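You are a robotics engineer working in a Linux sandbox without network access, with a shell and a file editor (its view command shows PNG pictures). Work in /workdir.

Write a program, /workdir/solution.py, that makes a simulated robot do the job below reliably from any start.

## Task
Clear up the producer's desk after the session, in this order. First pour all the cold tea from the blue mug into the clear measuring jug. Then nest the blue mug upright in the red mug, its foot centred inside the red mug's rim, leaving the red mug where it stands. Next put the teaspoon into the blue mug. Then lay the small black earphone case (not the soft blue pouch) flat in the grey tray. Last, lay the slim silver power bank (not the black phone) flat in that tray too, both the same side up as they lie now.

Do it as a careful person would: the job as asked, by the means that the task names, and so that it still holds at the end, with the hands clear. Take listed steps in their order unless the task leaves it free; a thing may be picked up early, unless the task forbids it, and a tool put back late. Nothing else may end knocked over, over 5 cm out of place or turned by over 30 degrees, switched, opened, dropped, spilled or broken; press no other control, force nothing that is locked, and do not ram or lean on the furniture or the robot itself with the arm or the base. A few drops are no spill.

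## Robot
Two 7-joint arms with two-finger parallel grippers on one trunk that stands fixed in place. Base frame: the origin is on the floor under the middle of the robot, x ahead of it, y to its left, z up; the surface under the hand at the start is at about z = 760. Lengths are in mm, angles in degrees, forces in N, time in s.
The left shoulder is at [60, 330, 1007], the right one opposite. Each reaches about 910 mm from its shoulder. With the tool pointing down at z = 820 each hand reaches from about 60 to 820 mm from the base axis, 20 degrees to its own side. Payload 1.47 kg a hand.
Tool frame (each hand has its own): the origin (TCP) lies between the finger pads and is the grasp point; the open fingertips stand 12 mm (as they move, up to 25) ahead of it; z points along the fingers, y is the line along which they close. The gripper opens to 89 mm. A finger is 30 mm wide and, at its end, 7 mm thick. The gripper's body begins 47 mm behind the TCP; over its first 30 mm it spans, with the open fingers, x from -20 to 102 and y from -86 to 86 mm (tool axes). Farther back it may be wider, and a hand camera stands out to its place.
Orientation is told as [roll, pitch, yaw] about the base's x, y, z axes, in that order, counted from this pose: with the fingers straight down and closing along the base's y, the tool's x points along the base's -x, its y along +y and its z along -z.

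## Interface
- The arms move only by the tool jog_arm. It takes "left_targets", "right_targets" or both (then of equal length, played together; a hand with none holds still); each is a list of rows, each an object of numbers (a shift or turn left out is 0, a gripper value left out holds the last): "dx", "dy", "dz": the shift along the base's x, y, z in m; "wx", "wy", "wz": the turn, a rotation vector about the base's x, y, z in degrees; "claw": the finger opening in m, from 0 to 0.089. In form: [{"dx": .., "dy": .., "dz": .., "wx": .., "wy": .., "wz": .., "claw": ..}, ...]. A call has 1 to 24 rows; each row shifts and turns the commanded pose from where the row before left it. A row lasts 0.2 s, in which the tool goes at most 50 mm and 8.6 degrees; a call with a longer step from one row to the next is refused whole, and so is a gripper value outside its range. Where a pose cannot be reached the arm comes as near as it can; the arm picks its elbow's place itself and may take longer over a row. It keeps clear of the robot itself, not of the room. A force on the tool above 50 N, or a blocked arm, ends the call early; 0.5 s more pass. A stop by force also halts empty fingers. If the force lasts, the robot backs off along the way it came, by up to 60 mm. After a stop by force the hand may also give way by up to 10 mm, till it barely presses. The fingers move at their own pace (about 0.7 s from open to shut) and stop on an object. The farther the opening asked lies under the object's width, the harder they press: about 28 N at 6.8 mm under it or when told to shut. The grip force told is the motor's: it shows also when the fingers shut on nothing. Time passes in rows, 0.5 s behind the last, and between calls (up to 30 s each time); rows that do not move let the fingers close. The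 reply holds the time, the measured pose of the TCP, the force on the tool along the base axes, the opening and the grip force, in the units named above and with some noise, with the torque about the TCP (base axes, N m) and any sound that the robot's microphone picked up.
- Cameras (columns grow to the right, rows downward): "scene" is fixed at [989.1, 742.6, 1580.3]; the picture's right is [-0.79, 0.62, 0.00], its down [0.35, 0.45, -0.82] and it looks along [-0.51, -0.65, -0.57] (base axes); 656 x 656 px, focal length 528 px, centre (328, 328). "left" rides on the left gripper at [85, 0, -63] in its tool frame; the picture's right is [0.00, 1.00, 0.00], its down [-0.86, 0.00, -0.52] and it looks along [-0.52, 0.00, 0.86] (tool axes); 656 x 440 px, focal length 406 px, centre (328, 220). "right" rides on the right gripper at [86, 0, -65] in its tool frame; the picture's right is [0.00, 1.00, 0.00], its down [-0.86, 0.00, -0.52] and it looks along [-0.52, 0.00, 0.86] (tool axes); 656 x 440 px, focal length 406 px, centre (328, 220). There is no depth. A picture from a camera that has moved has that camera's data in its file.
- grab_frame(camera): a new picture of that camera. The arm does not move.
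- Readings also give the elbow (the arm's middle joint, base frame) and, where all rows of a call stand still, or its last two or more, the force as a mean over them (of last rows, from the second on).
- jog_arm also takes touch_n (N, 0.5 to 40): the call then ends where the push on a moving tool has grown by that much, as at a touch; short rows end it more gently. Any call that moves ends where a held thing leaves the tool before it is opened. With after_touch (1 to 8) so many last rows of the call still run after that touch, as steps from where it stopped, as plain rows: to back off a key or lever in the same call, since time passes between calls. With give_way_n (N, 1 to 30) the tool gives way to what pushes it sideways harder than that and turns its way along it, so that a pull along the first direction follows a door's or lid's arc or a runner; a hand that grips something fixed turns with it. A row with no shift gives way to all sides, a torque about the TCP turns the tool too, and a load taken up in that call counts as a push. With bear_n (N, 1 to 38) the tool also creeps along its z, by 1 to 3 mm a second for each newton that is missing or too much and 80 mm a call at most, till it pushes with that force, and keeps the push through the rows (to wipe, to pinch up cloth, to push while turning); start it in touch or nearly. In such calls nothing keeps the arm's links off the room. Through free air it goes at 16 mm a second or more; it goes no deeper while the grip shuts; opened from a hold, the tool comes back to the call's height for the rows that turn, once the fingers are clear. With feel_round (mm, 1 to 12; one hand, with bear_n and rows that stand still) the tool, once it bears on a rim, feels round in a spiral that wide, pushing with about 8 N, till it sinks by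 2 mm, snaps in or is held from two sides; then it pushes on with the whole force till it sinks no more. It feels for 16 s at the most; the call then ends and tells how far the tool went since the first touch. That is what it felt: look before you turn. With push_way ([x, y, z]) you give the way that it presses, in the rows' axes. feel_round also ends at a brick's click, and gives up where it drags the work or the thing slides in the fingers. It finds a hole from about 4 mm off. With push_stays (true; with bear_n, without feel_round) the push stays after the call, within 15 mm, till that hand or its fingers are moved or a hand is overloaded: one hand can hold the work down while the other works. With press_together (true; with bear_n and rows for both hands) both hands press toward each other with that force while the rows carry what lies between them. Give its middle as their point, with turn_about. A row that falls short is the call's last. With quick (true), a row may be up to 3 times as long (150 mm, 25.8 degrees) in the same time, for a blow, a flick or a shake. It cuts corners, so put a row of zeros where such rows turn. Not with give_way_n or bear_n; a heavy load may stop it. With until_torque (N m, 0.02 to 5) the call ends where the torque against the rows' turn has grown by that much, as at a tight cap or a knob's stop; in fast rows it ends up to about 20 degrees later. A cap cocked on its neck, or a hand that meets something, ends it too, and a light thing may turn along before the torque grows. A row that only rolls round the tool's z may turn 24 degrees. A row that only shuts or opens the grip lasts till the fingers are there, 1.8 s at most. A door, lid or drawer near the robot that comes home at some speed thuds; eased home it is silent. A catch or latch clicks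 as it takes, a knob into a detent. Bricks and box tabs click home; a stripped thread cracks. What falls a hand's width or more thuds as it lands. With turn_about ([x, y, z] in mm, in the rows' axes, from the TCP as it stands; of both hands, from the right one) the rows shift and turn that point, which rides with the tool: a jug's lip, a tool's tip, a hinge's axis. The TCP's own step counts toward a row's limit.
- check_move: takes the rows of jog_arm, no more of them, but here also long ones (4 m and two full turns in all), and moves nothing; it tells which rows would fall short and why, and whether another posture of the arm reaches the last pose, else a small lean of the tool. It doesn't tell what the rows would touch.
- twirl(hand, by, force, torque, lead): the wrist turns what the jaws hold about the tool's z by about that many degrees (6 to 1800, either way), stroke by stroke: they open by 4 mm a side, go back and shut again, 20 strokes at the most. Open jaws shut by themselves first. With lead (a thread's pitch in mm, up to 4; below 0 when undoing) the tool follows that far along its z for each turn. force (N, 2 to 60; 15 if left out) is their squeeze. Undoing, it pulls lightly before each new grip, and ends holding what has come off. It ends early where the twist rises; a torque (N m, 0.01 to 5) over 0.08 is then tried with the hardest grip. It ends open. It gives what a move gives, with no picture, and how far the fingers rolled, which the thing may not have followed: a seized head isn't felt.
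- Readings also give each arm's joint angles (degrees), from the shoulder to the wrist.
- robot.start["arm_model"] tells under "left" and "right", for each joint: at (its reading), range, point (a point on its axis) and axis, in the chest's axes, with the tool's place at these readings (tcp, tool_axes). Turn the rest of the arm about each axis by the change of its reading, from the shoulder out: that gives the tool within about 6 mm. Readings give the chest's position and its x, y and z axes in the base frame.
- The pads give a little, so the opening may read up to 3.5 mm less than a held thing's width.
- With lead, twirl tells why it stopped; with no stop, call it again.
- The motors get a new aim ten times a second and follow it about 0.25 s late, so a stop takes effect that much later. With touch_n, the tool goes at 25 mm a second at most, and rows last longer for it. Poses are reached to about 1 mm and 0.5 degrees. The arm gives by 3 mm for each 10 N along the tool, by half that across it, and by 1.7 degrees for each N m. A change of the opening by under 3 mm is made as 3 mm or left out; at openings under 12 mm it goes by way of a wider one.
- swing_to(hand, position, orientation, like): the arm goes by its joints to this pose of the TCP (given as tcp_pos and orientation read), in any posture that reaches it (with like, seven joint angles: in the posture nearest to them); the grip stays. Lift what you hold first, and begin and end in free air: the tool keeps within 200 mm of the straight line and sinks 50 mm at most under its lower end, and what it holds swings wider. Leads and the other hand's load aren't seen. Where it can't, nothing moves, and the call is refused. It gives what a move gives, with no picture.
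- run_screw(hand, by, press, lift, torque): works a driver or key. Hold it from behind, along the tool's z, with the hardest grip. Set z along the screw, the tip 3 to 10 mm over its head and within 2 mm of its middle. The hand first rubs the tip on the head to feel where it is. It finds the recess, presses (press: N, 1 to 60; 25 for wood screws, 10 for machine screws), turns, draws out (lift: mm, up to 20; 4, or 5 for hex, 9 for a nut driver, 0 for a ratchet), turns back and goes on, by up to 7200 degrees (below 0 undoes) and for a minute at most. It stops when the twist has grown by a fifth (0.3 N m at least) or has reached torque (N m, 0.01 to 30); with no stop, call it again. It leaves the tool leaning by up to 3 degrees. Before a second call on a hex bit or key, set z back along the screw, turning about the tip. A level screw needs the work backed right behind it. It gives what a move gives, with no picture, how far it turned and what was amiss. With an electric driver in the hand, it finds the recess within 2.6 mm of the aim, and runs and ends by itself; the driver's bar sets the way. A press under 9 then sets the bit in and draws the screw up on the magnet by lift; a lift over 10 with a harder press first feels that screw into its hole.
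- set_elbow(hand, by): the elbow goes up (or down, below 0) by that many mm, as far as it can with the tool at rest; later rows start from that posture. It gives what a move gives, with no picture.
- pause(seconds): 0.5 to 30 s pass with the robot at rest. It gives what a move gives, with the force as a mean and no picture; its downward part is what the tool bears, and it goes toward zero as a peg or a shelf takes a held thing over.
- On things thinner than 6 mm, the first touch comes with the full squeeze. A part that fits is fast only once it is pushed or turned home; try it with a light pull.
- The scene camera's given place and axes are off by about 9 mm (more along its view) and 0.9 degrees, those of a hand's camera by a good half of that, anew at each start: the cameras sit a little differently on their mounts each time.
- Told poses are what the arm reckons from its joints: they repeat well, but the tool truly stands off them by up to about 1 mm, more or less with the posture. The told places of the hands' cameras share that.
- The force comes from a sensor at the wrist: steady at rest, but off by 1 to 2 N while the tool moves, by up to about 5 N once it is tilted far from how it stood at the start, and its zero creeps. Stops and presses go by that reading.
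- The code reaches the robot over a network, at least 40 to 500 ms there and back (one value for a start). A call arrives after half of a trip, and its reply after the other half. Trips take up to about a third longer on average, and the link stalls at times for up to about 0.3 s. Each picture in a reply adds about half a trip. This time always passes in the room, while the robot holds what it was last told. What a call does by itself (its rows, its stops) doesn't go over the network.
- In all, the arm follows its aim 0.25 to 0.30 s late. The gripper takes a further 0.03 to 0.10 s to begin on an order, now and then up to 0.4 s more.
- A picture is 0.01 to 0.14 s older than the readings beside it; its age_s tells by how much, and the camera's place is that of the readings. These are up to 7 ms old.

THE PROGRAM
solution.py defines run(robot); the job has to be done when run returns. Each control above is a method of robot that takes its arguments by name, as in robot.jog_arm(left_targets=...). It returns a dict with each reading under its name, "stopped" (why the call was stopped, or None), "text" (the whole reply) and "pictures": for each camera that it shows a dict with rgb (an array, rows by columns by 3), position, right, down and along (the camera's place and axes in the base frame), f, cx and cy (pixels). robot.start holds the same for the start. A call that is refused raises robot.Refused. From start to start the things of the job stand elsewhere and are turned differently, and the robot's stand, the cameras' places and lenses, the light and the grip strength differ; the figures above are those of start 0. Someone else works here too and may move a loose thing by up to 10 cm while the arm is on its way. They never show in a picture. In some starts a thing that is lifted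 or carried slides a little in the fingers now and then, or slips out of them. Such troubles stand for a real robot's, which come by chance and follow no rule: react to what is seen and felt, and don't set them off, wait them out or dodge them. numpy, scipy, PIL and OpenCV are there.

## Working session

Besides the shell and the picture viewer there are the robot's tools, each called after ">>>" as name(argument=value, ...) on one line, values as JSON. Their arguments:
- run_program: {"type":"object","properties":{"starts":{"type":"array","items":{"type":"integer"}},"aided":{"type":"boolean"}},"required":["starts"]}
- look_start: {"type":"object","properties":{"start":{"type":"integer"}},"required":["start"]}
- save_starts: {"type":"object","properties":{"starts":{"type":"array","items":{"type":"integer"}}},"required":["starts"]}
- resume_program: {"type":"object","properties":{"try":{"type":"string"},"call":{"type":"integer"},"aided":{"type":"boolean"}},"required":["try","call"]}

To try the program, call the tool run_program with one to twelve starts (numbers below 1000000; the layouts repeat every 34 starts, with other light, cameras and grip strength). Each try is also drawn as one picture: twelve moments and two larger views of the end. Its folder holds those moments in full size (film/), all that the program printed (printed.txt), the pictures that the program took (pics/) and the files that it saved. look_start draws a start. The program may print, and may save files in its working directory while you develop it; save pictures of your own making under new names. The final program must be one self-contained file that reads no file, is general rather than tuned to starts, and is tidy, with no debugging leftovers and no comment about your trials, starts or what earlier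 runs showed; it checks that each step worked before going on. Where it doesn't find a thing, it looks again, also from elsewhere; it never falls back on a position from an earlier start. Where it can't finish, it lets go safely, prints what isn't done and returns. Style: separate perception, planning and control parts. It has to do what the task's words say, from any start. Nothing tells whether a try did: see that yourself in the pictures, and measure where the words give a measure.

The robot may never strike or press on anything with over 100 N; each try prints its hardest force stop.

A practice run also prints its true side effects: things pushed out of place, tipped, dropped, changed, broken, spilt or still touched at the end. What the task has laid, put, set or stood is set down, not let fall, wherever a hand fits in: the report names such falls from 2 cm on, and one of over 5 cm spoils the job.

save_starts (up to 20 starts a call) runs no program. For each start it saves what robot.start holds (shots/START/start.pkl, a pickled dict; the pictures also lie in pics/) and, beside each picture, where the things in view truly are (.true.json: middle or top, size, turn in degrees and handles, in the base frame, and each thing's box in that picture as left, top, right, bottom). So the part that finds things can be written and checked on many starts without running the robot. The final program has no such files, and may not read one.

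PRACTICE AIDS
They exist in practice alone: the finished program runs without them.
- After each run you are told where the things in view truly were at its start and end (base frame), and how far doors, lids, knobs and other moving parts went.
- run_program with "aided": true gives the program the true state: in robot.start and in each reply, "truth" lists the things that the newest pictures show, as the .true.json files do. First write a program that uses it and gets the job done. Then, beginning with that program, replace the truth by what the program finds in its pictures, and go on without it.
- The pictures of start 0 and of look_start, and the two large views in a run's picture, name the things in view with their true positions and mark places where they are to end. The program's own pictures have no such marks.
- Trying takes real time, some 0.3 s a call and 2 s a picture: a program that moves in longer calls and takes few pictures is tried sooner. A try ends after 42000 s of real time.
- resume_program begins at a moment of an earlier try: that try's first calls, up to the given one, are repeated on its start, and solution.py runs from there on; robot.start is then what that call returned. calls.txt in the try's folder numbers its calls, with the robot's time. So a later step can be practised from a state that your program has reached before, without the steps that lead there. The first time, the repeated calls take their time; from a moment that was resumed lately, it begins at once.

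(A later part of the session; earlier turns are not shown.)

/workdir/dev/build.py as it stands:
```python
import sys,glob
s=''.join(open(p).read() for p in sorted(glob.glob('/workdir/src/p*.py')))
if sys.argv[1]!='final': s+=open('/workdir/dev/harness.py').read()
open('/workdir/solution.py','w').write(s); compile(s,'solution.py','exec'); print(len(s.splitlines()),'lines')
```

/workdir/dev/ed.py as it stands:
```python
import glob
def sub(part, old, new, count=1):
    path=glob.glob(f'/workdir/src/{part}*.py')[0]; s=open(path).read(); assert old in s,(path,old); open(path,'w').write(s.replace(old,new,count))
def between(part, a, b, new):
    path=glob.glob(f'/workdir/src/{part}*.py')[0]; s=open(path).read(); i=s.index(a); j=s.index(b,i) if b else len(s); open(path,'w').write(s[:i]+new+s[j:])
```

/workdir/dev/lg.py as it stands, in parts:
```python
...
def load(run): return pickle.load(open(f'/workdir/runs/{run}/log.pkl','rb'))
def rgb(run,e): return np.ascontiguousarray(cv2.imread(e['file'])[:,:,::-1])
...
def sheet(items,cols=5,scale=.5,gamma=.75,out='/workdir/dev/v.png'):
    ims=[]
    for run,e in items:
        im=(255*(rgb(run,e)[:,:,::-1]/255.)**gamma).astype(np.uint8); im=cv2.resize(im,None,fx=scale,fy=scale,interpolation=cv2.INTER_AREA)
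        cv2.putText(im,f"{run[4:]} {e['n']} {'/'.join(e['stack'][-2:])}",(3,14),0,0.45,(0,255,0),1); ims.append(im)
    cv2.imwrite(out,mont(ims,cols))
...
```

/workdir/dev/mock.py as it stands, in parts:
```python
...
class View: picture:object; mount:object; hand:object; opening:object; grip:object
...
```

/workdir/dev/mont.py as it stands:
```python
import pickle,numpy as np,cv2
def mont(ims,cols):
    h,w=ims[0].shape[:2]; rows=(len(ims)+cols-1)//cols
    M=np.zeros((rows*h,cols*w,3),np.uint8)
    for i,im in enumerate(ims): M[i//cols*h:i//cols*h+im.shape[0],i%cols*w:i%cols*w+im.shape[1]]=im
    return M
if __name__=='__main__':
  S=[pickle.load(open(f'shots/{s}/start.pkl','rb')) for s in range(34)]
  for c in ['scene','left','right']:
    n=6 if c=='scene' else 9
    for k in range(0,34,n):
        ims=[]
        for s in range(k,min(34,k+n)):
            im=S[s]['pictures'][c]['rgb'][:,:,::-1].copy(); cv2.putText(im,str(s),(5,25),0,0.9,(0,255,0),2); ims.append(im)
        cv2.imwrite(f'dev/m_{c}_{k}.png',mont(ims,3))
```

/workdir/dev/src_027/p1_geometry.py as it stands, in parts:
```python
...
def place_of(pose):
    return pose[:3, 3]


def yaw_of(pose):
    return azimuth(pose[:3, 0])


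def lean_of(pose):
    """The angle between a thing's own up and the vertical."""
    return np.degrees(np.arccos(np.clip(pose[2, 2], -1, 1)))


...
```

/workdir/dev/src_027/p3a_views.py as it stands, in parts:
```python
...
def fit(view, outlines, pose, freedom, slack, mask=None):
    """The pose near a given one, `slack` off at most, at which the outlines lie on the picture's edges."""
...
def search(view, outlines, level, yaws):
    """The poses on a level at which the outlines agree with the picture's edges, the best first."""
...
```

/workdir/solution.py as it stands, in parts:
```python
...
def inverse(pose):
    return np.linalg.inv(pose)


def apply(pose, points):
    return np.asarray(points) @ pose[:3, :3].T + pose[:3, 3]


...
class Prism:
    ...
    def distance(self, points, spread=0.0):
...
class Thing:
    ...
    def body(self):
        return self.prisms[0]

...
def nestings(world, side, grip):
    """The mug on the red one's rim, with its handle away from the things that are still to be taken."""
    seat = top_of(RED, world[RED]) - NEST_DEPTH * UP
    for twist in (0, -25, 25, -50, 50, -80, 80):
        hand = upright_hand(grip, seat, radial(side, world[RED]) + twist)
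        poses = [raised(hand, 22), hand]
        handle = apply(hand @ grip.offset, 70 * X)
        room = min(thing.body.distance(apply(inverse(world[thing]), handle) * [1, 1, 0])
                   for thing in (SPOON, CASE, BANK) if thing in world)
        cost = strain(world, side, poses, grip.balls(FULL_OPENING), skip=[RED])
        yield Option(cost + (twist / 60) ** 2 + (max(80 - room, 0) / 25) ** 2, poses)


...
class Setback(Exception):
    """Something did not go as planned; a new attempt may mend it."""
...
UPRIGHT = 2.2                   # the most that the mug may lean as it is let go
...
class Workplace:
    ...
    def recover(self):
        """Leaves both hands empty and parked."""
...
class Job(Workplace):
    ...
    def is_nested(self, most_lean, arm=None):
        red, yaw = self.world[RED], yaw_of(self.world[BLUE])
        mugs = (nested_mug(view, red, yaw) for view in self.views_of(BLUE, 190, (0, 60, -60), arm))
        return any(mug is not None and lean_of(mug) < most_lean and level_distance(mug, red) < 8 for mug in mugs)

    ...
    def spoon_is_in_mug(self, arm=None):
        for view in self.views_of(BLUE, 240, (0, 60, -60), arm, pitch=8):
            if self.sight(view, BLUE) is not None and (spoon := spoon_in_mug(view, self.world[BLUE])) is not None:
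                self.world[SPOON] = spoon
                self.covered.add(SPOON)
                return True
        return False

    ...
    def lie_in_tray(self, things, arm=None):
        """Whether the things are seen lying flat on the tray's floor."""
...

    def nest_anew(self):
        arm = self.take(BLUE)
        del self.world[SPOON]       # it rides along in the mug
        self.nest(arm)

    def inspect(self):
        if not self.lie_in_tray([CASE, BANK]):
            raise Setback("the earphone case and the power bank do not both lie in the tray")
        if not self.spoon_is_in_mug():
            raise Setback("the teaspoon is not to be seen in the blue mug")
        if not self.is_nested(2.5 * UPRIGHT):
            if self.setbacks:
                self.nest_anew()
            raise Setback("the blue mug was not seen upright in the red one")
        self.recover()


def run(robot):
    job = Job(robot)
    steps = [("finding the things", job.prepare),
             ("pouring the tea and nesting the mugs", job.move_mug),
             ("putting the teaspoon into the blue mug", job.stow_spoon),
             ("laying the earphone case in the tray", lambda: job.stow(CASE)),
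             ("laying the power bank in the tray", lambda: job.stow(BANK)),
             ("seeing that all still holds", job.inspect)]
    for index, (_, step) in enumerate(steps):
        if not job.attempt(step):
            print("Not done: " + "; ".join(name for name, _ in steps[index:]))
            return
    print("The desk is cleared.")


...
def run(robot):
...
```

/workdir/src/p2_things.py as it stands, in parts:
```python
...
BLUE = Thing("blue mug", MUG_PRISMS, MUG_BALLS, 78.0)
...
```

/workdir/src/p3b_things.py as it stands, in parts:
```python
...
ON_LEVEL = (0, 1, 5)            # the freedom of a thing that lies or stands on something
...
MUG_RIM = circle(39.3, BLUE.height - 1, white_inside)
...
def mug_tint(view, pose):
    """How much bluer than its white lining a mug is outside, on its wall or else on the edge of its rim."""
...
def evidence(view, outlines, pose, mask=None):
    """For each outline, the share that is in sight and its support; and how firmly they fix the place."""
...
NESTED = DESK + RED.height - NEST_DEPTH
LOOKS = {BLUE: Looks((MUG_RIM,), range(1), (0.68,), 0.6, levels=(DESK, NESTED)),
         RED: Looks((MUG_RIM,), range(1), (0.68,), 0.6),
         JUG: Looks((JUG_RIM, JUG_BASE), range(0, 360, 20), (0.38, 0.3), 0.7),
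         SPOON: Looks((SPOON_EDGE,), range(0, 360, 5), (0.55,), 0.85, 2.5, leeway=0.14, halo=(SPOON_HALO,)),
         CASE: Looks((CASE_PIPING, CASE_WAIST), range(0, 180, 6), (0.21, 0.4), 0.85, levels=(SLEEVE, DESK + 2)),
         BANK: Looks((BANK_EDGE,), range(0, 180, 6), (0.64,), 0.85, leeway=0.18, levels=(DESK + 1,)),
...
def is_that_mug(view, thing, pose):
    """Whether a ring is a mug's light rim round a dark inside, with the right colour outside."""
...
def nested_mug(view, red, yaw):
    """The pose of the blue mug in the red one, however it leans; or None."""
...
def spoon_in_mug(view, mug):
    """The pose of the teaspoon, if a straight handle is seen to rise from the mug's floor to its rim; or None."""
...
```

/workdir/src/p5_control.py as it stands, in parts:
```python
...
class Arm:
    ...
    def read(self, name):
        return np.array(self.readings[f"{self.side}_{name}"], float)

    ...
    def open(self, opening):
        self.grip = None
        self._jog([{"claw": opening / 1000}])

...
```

```bash
cd /workdir; export OMP_NUM_THREADS=1; python - <<'EOF'
import sys; sys.path.insert(0,'dev')
from lg import *
import glob
print(sorted(glob.glob('runs/041_start128/pics/*.png'))[-25:])
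E=[e for e in load('041_start128') if e['name']=='grab_frame']; print([e['n'] for e in E])
F=sorted(glob.glob('runs/041_start128/pics/*.png'),key=lambda f:int(f.split('/')[-1].split('_')[0]))[-len(E):]
for e,f in zip(E,F): e['file']=f
sheet([('041_start128',e) for e in E[:4]],cols=2,scale=.9)
EOF
```

```text
['runs/041_start128/pics/339_right.png', 'runs/041_start128/pics/343_left.png', 'runs/041_start128/pics/348_right.png', 'runs/041_start128/pics/352_right.png', 'runs/041_start128/pics/356_right.png', 'runs/041_start128/pics/360_left.png', 'runs/041_start128/pics/365_right.png', 'runs/041_start128/pics/369_right.png', 'runs/041_start128/pics/373_right.png', 'runs/041_start128/pics/377_left.png', 'runs/041_start128/pics/381_right.png', 'runs/041_start128/pics/386_right.png', 'runs/041_start128/pics/390_right.png', 'runs/041_start128/pics/394_left.png', 'runs/041_start128/pics/398_right.png', 'runs/041_start128/pics/402_right.png', 'runs/041_start128/pics/407_right.png', 'runs/041_start128/pics/411_left.png', 'runs/041_start128/pics/415_right.png', 'runs/041_start128/pics/419_right.png', 'runs/041_start128/pics/423_right.png', 'runs/041_start128/pics/428_left.png', 'runs/041_start128/pics/432_right.png', 'runs/041_start128/pics/436_right.png', 'runs/041_start128/pics/440_right.png']
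[4, 8, 12, 16, 20, 24, 28, 32, 36, 40, 44, 48, 52, 56, 60, 64, 68, 72, 76, 80, 84, 88, 92, 96]
```

View /workdir/dev/v.png

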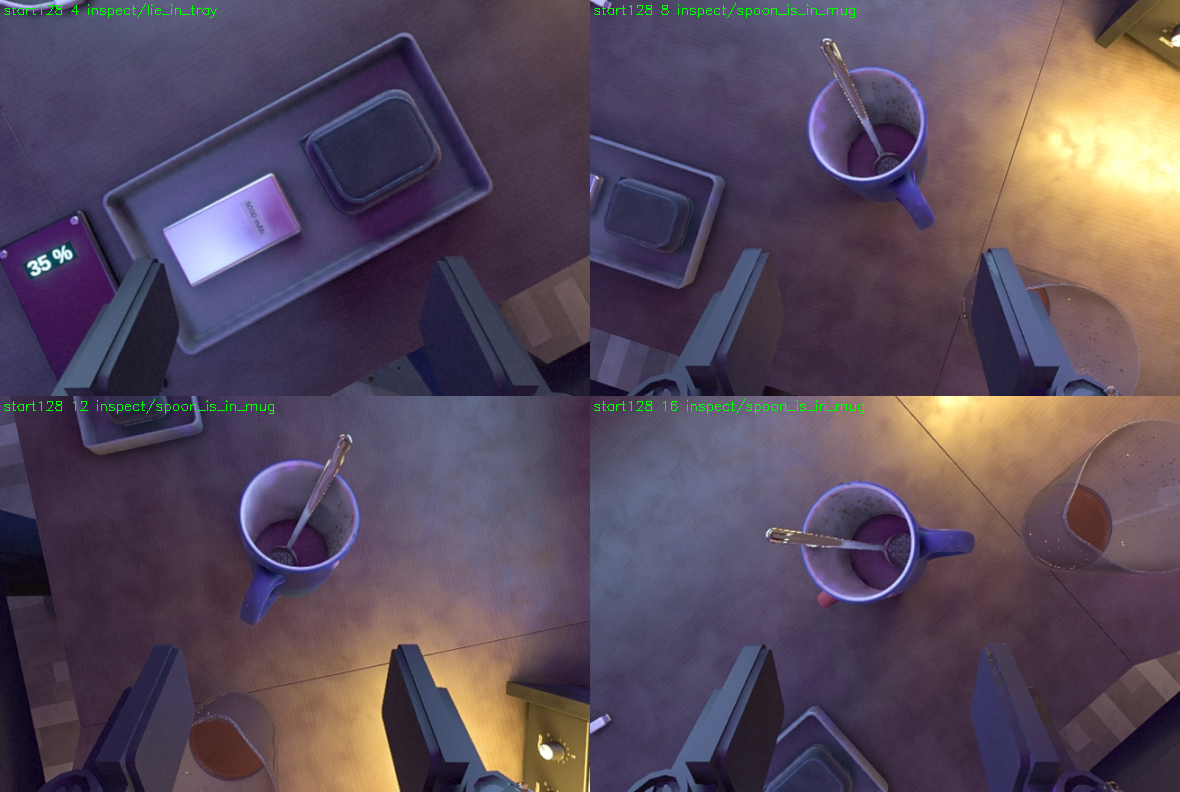

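```bash
cd /workdir; export OMP_NUM_THREADS=1; cat src/p3a_views.py
```

```text
# ======================================================================================
# Perception: pictures, and outlines fitted to them
# ======================================================================================

CLEAR_EDGE = 4.0                # a slope of so many times the picture's grain


@dataclass(eq=False)
class View:
    """A picture from a hand's camera, with the part that the hand and its load hide."""
    picture: dict
    mount: np.ndarray           # the camera's true pose in its told frame, or None while that is not known
    hand: np.ndarray
    opening: float
    grip: Grip

    def __post_init__(self):
        picture = self.picture
        self.told = np.eye(4)
        self.told[:3] = np.column_stack([picture[key] for key in ("right", "down", "along", "position")])
        self.calibrated = self.mount is not None
        self.camera = self.told @ self.mount if self.calibrated else self.told
        self.focal, self.centre = picture["f"], np.array([picture["cx"], picture["cy"]]) - 0.5
        self.rgb = cv2.GaussianBlur(picture["rgb"].astype(np.float32), (0, 0), 0.9)
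        self.brightness = np.log(np.median(self.rgb) + 8)
        tones = np.log(self.rgb + 60)
        self.tones = tones / np.median(np.abs(np.gradient(tones, axis=1)))      # slopes come in units of the grain
        tips = [self.hand @ shift([0, side * self.opening / 2, fingertip(self.opening)]) for side in (-1, 1)]
        self.free = self.near = self._unhidden(tips, [FINGER_HULL * [1, side, 1] for side in (-1, 1)])
        if self.grip:       # `free` is where the desk shows; `near` is where a mug at the fingers does
            self.free = self.free * self._unhidden([self.hand @ self.grip.offset], [self.grip.thing.hull])
            self.near = self._unhidden([], [])

    def _unhidden(self, poses, hulls):
        mask = np.zeros(self.rgb.shape[:2], np.uint8)
        mask[3:-3, 3:-3] = 1
        for pose, hull in zip(poses, hulls):
            corners = self.project(apply(pose, hull)).clip(-5000, 5000).astype(np.int32)
            cv2.fillConvexPoly(mask, cv2.convexHull(corners), 0)
        return cv2.erode(mask, np.ones((7, 7), np.uint8), borderValue=1).astype(np.float32)

    @cached_property
    def edges(self):
        """The products xx, xy and yy of the picture's slopes, scaled so that any clear edge counts as 1."""
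        down, right = np.gradient(self.tones, axis=(0, 1))
        products = np.dstack([np.mean(a * b, axis=-1) for a, b in ((right, right), (right, down), (down, down))])
        scale = self.near / (products[..., 0] + products[..., 2] + CLEAR_EDGE ** 2)
        return cv2.GaussianBlur(products * scale[..., None], (0, 0), 1.2)

    def project(self, points, camera=None):
        local = apply(inverse(self.camera if camera is None else camera), points)
        return self.focal * local[..., :2] / np.maximum(local[..., 2:], 10.0) + self.centre

    def scale_at(self, point):
        """Pixels to the millimetre."""
        return self.focal / max(apply(inverse(self.camera), point)[2], 10.0)

    def on_level(self, pixels, height):
        rays = np.column_stack([(pixels - self.centre) / self.focal, np.ones(len(pixels))]) @ self.camera[:3, :3].T
        return place_of(self.camera) + rays * (height - self.camera[2, 3]) / np.minimum(rays[:, 2:], -0.2)

    def colours(self, points, mask=None):
        """The colours at those of the points that are in sight."""
        pixels = self.project(points).reshape(1, -1, 2)
        return sample(self.rgb, pixels)[sample(self.free if mask is None else mask, pixels) > 0.99]

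    def roughness(self, points):
        """From 0 to 1, how full of edges the picture is at those of the points that are in sight."""
        pixels = self.project(points).reshape(1, -1, 2)
        values = sample(self.edges, pixels)[sample(self.free, pixels) > 0.99]
        return values[:, ::2].sum() / max(len(values), 1)

    def agreement(self, pixels, across):
        """From -1 to 1, how well the edges at the pixels run square to the directions `across`."""
        xx, xy, yy = np.moveaxis(sample(self.edges, pixels), -1, 0)
        u, v = np.moveaxis(across, -1, 0)
        return (u * u - v * v) * (xx - yy) + 4 * u * v * xy

    def beside(self, points, hull):
        """Which points are seen beside the body that the hull's points span."""
        corners = self.project(hull).astype(np.float32)
        corners = cv2.convexHull(corners)[:, 0]
        sides, reach = np.roll(corners, -1, axis=0) - corners, self.project(points)[..., None, :] - corners
        return np.any(sides[:, 0] * reach[..., 1] < sides[:, 1] * reach[..., 0], axis=-1)


def sample(image, pixels):
    return cv2.remap(image, pixels.astype(np.float32), None, cv2.INTER_LINEAR)


# ---------------------------------------------------------------- cues: how a profile across an outline shows it

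PROFILE_STEP = 0.5              # pixels


def slope(profile):
    return np.gradient(profile, PROFILE_STEP, axis=1)


def any_edge(profile, _):
    return np.sqrt(np.mean(slope(profile) ** 2, axis=-1))


def white_inside(profile, _):
    """White against red or blue shows best in green."""
    return -slope(profile[..., 1])


def light_inside(profile, _):
    return -slope(profile).min(axis=-1)


def dark_inside(profile, _):
    return slope(profile[..., 1])


def light_ridge(profile, scale):
    """A line of about 3 mm that is lighter than both its sides."""
    rise = slope(profile.mean(-1))
    half = max(round(1.7 * scale / PROFILE_STEP), 3)
    return np.minimum(np.roll(rise, half, axis=1), -np.roll(rise, -half, axis=1))


@dataclass(frozen=True, eq=False)
class Outline:
    """Points along an edge of a thing, in its frame, with the outward normals."""
    points: np.ndarray
    normals: np.ndarray
    cue: object = any_edge

    @property
    def tangents(self):
        return np.cross(UP, self.normals)

    def part(self, chosen):
        return Outline(self.points[chosen], self.normals[chosen], self.cue)


def polygon(corners, height, cue=any_edge, spacing=3.0):
    """The outline through corners that run anticlockwise."""
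    corners = np.vstack([corners, corners[:1]])
    marks = np.concatenate([[0], np.cumsum(np.linalg.norm(np.diff(corners, axis=0), axis=1))])
    spots = np.linspace(0, marks[-1], 2 * round(marks[-1] / spacing / 2), endpoint=False)

    def at(spots):
        return np.column_stack([np.interp(spots % marks[-1], marks, column) for column in corners.T] + [0 * spots])

    normals = np.cross(at(spots + 0.5) - at(spots - 0.5), UP)
    return Outline(at(spots) + height * UP, normals / np.linalg.norm(normals, axis=1, keepdims=True), cue)


def rounded_box(length, width, corner, height, cue=any_edge):
    angles = np.arange(2.5, 360, 5)
    directions = heading(angles)[:, :2]
    return polygon(np.sign(directions) * (np.array([length, width]) / 2 - corner) + corner * directions, height, cue)


def circle(radius, height, cue=any_edge):
    return rounded_box(2 * radius, 2 * radius, radius, height, cue)


class Trace:
    """How strongly a view shows an outline at each distance across where a pose puts it."""

    def __init__(self, view, outline, pose, reach, mask=None):
        pixels = view.project(apply(pose, outline.points))
        along = view.project(apply(pose, outline.points + outline.tangents)) - pixels
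        outward = view.project(apply(pose, outline.points + outline.normals)) - pixels
        along /= np.linalg.norm(along, axis=1, keepdims=True) + 1e-9
        across = along[:, ::-1] * [1, -1]
        across *= np.sign(np.sum(across * outward, axis=1, keepdims=True))
        self.view, self.outline, self.pixels, self.across = view, outline, pixels, across
        self.offsets = np.arange(-reach - 8, reach + 8.1, PROFILE_STEP)
        spots = pixels[:, None] + self.offsets[:, None] * across[:, None]
        profile = np.mean([sample(view.tones, spots + step * along[:, None]) for step in (-2, -1, 0, 1, 2)], axis=0)
        self.free = sample(view.free if mask is None else mask, spots) > 0.99
        self.scale = view.scale_at(apply(pose, outline.points.mean(0)))
        self.strength = np.maximum(outline.cue(profile, self.scale), 0)
        before, after = (np.roll(self.strength, step, axis=1) for step in (1, -1))
        peaks = (self.strength >= before) & (self.strength > after)
        self.peaks = peaks * self.free * self.strength ** 2 / (self.strength ** 2 + CLEAR_EDGE ** 2)

    def offsets_of(self, pixels):
        return np.sum((pixels - self.pixels) * self.across, axis=1)

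    def pull(self, at, spread):
        """Where the edges near the offsets `at` draw each point, and how hard."""
        weights = self.peaks * np.sqrt(self.strength) * np.exp(-0.5 * ((self.offsets - at[:, None]) / spread) ** 2)
        total = weights.sum(axis=1) + 1e-9
        return weights @ self.offsets / total, total / (total + 1.0)

    @property
    def in_sight(self):
        return self.free[:, np.abs(self.offsets) <= 2].all(axis=1)

    @property
    def support(self):
        """For each point, up to 1, how well an edge of the right kind and direction bears it out."""
        near = self.peaks * np.exp(-0.5 * (self.offsets / max(1.2, 0.7 * self.scale)) ** 2)
        return (near.max(axis=1) + self.view.agreement(self.pixels[None], self.across)[0]) / 2


def settle(traces, predict, stiffness, spread):
    """The parameters at which the pixels that `predict` gives lie best on the traces' edges."""
    def offsets(values):
        return np.concatenate([trace.offsets_of(pixels) for trace, pixels in zip(traces, predict(values))])

    values = np.zeros(len(stiffness))
    jacobian = np.column_stack([(offsets(0.01 * unit) - offsets(values)) / 0.01 for unit in np.eye(len(values))])
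    cuts = np.cumsum([len(trace.pixels) for trace in traces])[:-1]
    for width in np.repeat(np.geomspace(spread, 1.2, 4), 3):
        pulls = [trace.pull(at, width) for trace, at in zip(traces, np.split(jacobian @ values, cuts))]
        targets, weights = map(np.concatenate, zip(*pulls))
        weighted = jacobian.T * weights
        values = np.linalg.solve(weighted @ jacobian + np.diag(stiffness), weighted @ targets)
    return values


def nudged(pose, values, freedom):
    """The pose moved in its own frame, by values for the chosen ones of three shifts and three turns."""
    change = np.zeros(6)
    change[list(freedom)] = values
    return pose @ shift(change[:3]) @ turn(change[3:])


def fit(view, outlines, pose, freedom, slack, mask=None):
    """The pose near a given one, `slack` off at most, at which the outlines lie on the picture's edges."""
    for spread in (max(slack * view.scale_at(place_of(pose)) / 2, 1.5), 1.5):
        traces = [Trace(view, outline, pose, 3 * spread, mask) for outline in outlines]
        values = settle(traces, lambda values: [view.project(apply(nudged(pose, values, freedom), outline.points))
                                                for outline in outlines], np.full(len(freedom), 0.05), spread)
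        pose = nudged(pose, values, freedom)
    return pose


# ---------------------------------------------------------------- the search for an outline

CELL = 2.5
DESK_AREA = np.array([[180.0, -760.0], [960.0, 760.0]])


def edge_map(view, height, xs, ys):
    """The edges as they would lie on a level, each as a complex number at twice the angle of its normal."""
    grid = np.dstack([*np.meshgrid(xs, ys), np.full((len(ys), len(xs)), height)])
    pixels = view.project(grid)
    blur = 0.5 * CELL * view.scale_at(view.on_level(view.centre[None], height)[0])
    xx, xy, yy = np.moveaxis(sample(cv2.GaussianBlur(view.edges * view.free[..., None], (0, 0), blur), pixels), -1, 0)
    along_y, along_x = np.gradient(pixels, axis=(0, 1))
    u, v = np.moveaxis(along_x + 1j * along_y, -1, 0)
    field = (xx * u * u + 2 * xy * u * v + yy * v * v) / (np.abs(u) ** 2 + np.abs(v) ** 2 + 1e-9) * 2
    return field.astype(np.complex64)


def search(view, outlines, level, yaws):
    """The poses on a level at which the outlines agree with the picture's edges, the best first."""
    rows, columns = view.free.shape
    seen = view.on_level(np.array(list(product((0, columns), (0, rows)))), level)[:, :2]
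    low, high = np.maximum(seen.min(0) - 70, DESK_AREA[0]), np.minimum(seen.max(0) + 70, DESK_AREA[1])
    if np.any(high < low + 100):
        return []
    xs, ys = (start + CELL * np.arange(fft.next_fast_len(int((end - start) / CELL))) for start, end in zip(low, high))
    spectra = [fft.fft2(edge_map(view, level + outline.points[:, 2].mean(), xs, ys)) for outline in outlines]
    scores = []
    for yaw in yaws:
        total = 0
        for outline, spectrum in zip(outlines, spectra):
            points, normals = (apply(turn(yaw * UP), part) for part in (outline.points, outline.normals))
            cells = np.round(points[:, 1::-1] / CELL).astype(int) % spectrum.shape
            stencil = np.zeros_like(spectrum)
            np.add.at(stencil, tuple(cells.T), (normals[:, 0] + 1j * normals[:, 1]) ** 2)
            total = total + spectrum * fft.fft2(stencil).conj()
        scores.append(fft.ifft2(total).real)
    best, turns = np.max(scores, axis=0), np.argmax(scores, axis=0)
    peaks = np.argwhere(best == cv2.dilate(best, np.ones((7, 7), np.uint8)))
    peaks = peaks[np.argsort(-best[tuple(peaks.T)])[:40]]
    return [standing([xs[column], ys[row], level], yaws[turns[row, column]]) for row, column in peaks]
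```

```bash
cd /workdir; export OMP_NUM_THREADS=1; cat > /tmp/d1.py <<'EOF'
import sys; sys.path.insert(0,'dev')
from lg import *
import glob
for f in sorted(glob.glob('src/p*.py')): exec(compile(open(f).read(),f,'exec'))
E=[e for e in load('041_start128') if e['name']=='grab_frame']
F=sorted(glob.glob('runs/041_start128/pics/*.png'),key=lambda f:int(f.split('/')[-1].split('_')[0]))[-len(E):]
for e,f in list(zip(E,F))[1:8]:
    if e['side']=='left': continue
    e['file']=f
    v=View({**e['pic'],'rgb':rgb('',e)},e['mount'],e['hand'],e['opening'],None)
    before=e['world']['blue mug']; print(e['n'],np.round(place_of(before)))
    for seed in list(search(v,LOOKS[BLUE].outlines,NESTED,range(1)))[:2]:
        pose=fit(v,[MUG_RIM],seed,ON_LEVEL,5)
        print('  ',np.round(place_of(pose)),[np.round(x,2) for x in evidence(v,[MUG_RIM],pose)],is_that_mug(v,BLUE,pose),round(mug_tint(v,pose),2))
    m=nested_mug(v,e['world']['red mug'],yaw_of(before)); print('   nested',m is not None and (np.round(place_of(m),1),round(lean_of(m),1)), m is not None and spoon_in_mug(v,m) is not None)
EOF
python /tmp/d1.py
```

```text
8 [ 566. -162.  852.]
   [ 573. -152.  852.] [array([1.]), array([0.57]), np.float64(20.3)] True 0.17
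   [474. -39. 852.] [array([1.]), array([0.31]), np.float64(10.16)] False -0.24
   nested False False
12 [ 566. -162.  852.]
   [ 573. -152.  852.] [array([1.]), array([0.57]), np.float64(19.34)] True 0.12
   [485. -44. 852.] [array([0.41]), array([0.36]), np.float64(4.2)] True 0.05
   nested False False
16 [ 566. -162.  852.]
   [ 575. -148.  852.] [array([1.]), array([0.6]), np.float64(21.92)] False 0.0
   [ 472. -299.  852.] [array([0.77]), array([0.27]), np.float64(7.3)] False 0.09
   nested (array([ 562.5, -166.6,  850.7]), np.float64(13.6)) True
24 [ 566. -162.  852.]
   [ 573. -152.  852.] [array([1.]), array([0.57]), np.float64(20.0)] True 0.08
   [474. -39. 852.] [array([1.]), array([0.32]), np.float64(10.62)] False -0.26
   nested False False
28 [ 566. -162.  852.]
   [ 574. -152.  852.] [array([1.]), array([0.59]), np.float64(20.06)] True 0.14
   [485. -45. 852.] [array([0.44]), array([0.36]), np.float64(4.91)] False 0.07
   nested False False
32 [ 566. -162.  852.]
   [ 572. -151.  852.] [array([1.]), array([0.67]), np.float64(25.7)] True 0.2
   [ 471. -297.  852.] [array([0.77]), array([0.25]), np.float64(6.17)] False 0.13
   nested (array([ 562.1, -166.6,  850.8]), np.float64(13.8)) True
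```

```bash
cd /workdir; export OMP_NUM_THREADS=1; cat > /tmp/e2.py <<'EOF'
exec(open('/workdir/dev/ed.py').read())
between('p7','    def nest_anew(','def run(','''    def inspect(self):
        if not self.lie_in_tray([CASE, BANK]):
            raise Setback("the earphone case and the power bank do not both lie in the tray")
        if not self.is_nested(2.5 * UPRIGHT):
            raise Setback("the blue mug is not seen upright in the red one")
        if not self.spoon_is_in_mug():
            raise Setback("the teaspoon is not to be seen in the nested mugs")
        self.recover()


''')
sub('p4','''        room = min(thing.body.distance(apply(inverse(world[thing]), handle) * [1, 1, 0])
                   for thing in (SPOON, CASE, BANK) if thing in world)
''','''        room = min(thing.body.distance(apply(inverse(world[thing]), handle) * [1, 1, 0])
                   for thing in (SPOON, CASE, BANK))
''')
EOF
python /tmp/e2.py; python dev/build.py final; python dev/lint.py; (python dev/mock.py 0 34 > /tmp/m1.txt 2>&1 &) ; timeout 550 python dev/mock.py 34 80; cat /tmp/m1.txt; cp solution.py dev/final_042.py; rm -rf dev/src_042; cp -r src dev/src_042
```

```text
1908 lines
used once: ['__post_init__']
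long: []
[]
36 calls 260 9s far 0 tw 118 {('lift', 'teaspoon'): 1} [] 
38 calls 261 10s far 0 tw 102 {('lift', 'tray'): 7} [] 
40 calls 300 11s far 0 tw 102 {} ['Setback: no way is in reach'] 
58 calls 265 11s far 0 tw 154 {('lift', 'tray'): 1} [] 
60 calls 264 10s far 0 tw 119 {('lift', 'red mug'): 5} [] 
72 calls 261 10s far 0 tw 102 {('lift', 'tray'): 5} [] 
20 calls 235 9s far 0 tw 117 {('arm', 'lift', 'spoon'): 17, ('arm', 'lift', 'e mug'): 18} [] 
31 calls 234 9s far 0 tw 117 {('lift', 'tray'): 6} [] 
```

```bash
cd /workdir; cmp solution.py dev/final_042.py && echo same; cat dev/ends.py
```

```text
same
import numpy as np,glob,cv2,sys
sys.path.insert(0,'dev')
from mont import mont
ims=[]
for d in sorted(glob.glob(f'runs/{sys.argv[1]}_*')):
    if 'Not done' in open(d+'/printed.txt').read(): continue
    F=sorted(glob.glob(d+'/pics/*.png'),key=lambda f:int(f.split('/')[-1].split('_')[0]))
    for f in F[-2:]:
        im=(255*(cv2.imread(f)/255.)**.7).astype(np.uint8); im=cv2.resize(im,None,fx=.45,fy=.45,interpolation=cv2.INTER_AREA); cv2.putText(im,d[-3:],(3,14),0,.5,(0,255,0),1); ims.append(im)
cv2.imwrite('dev/v.png',mont(ims,4))
```

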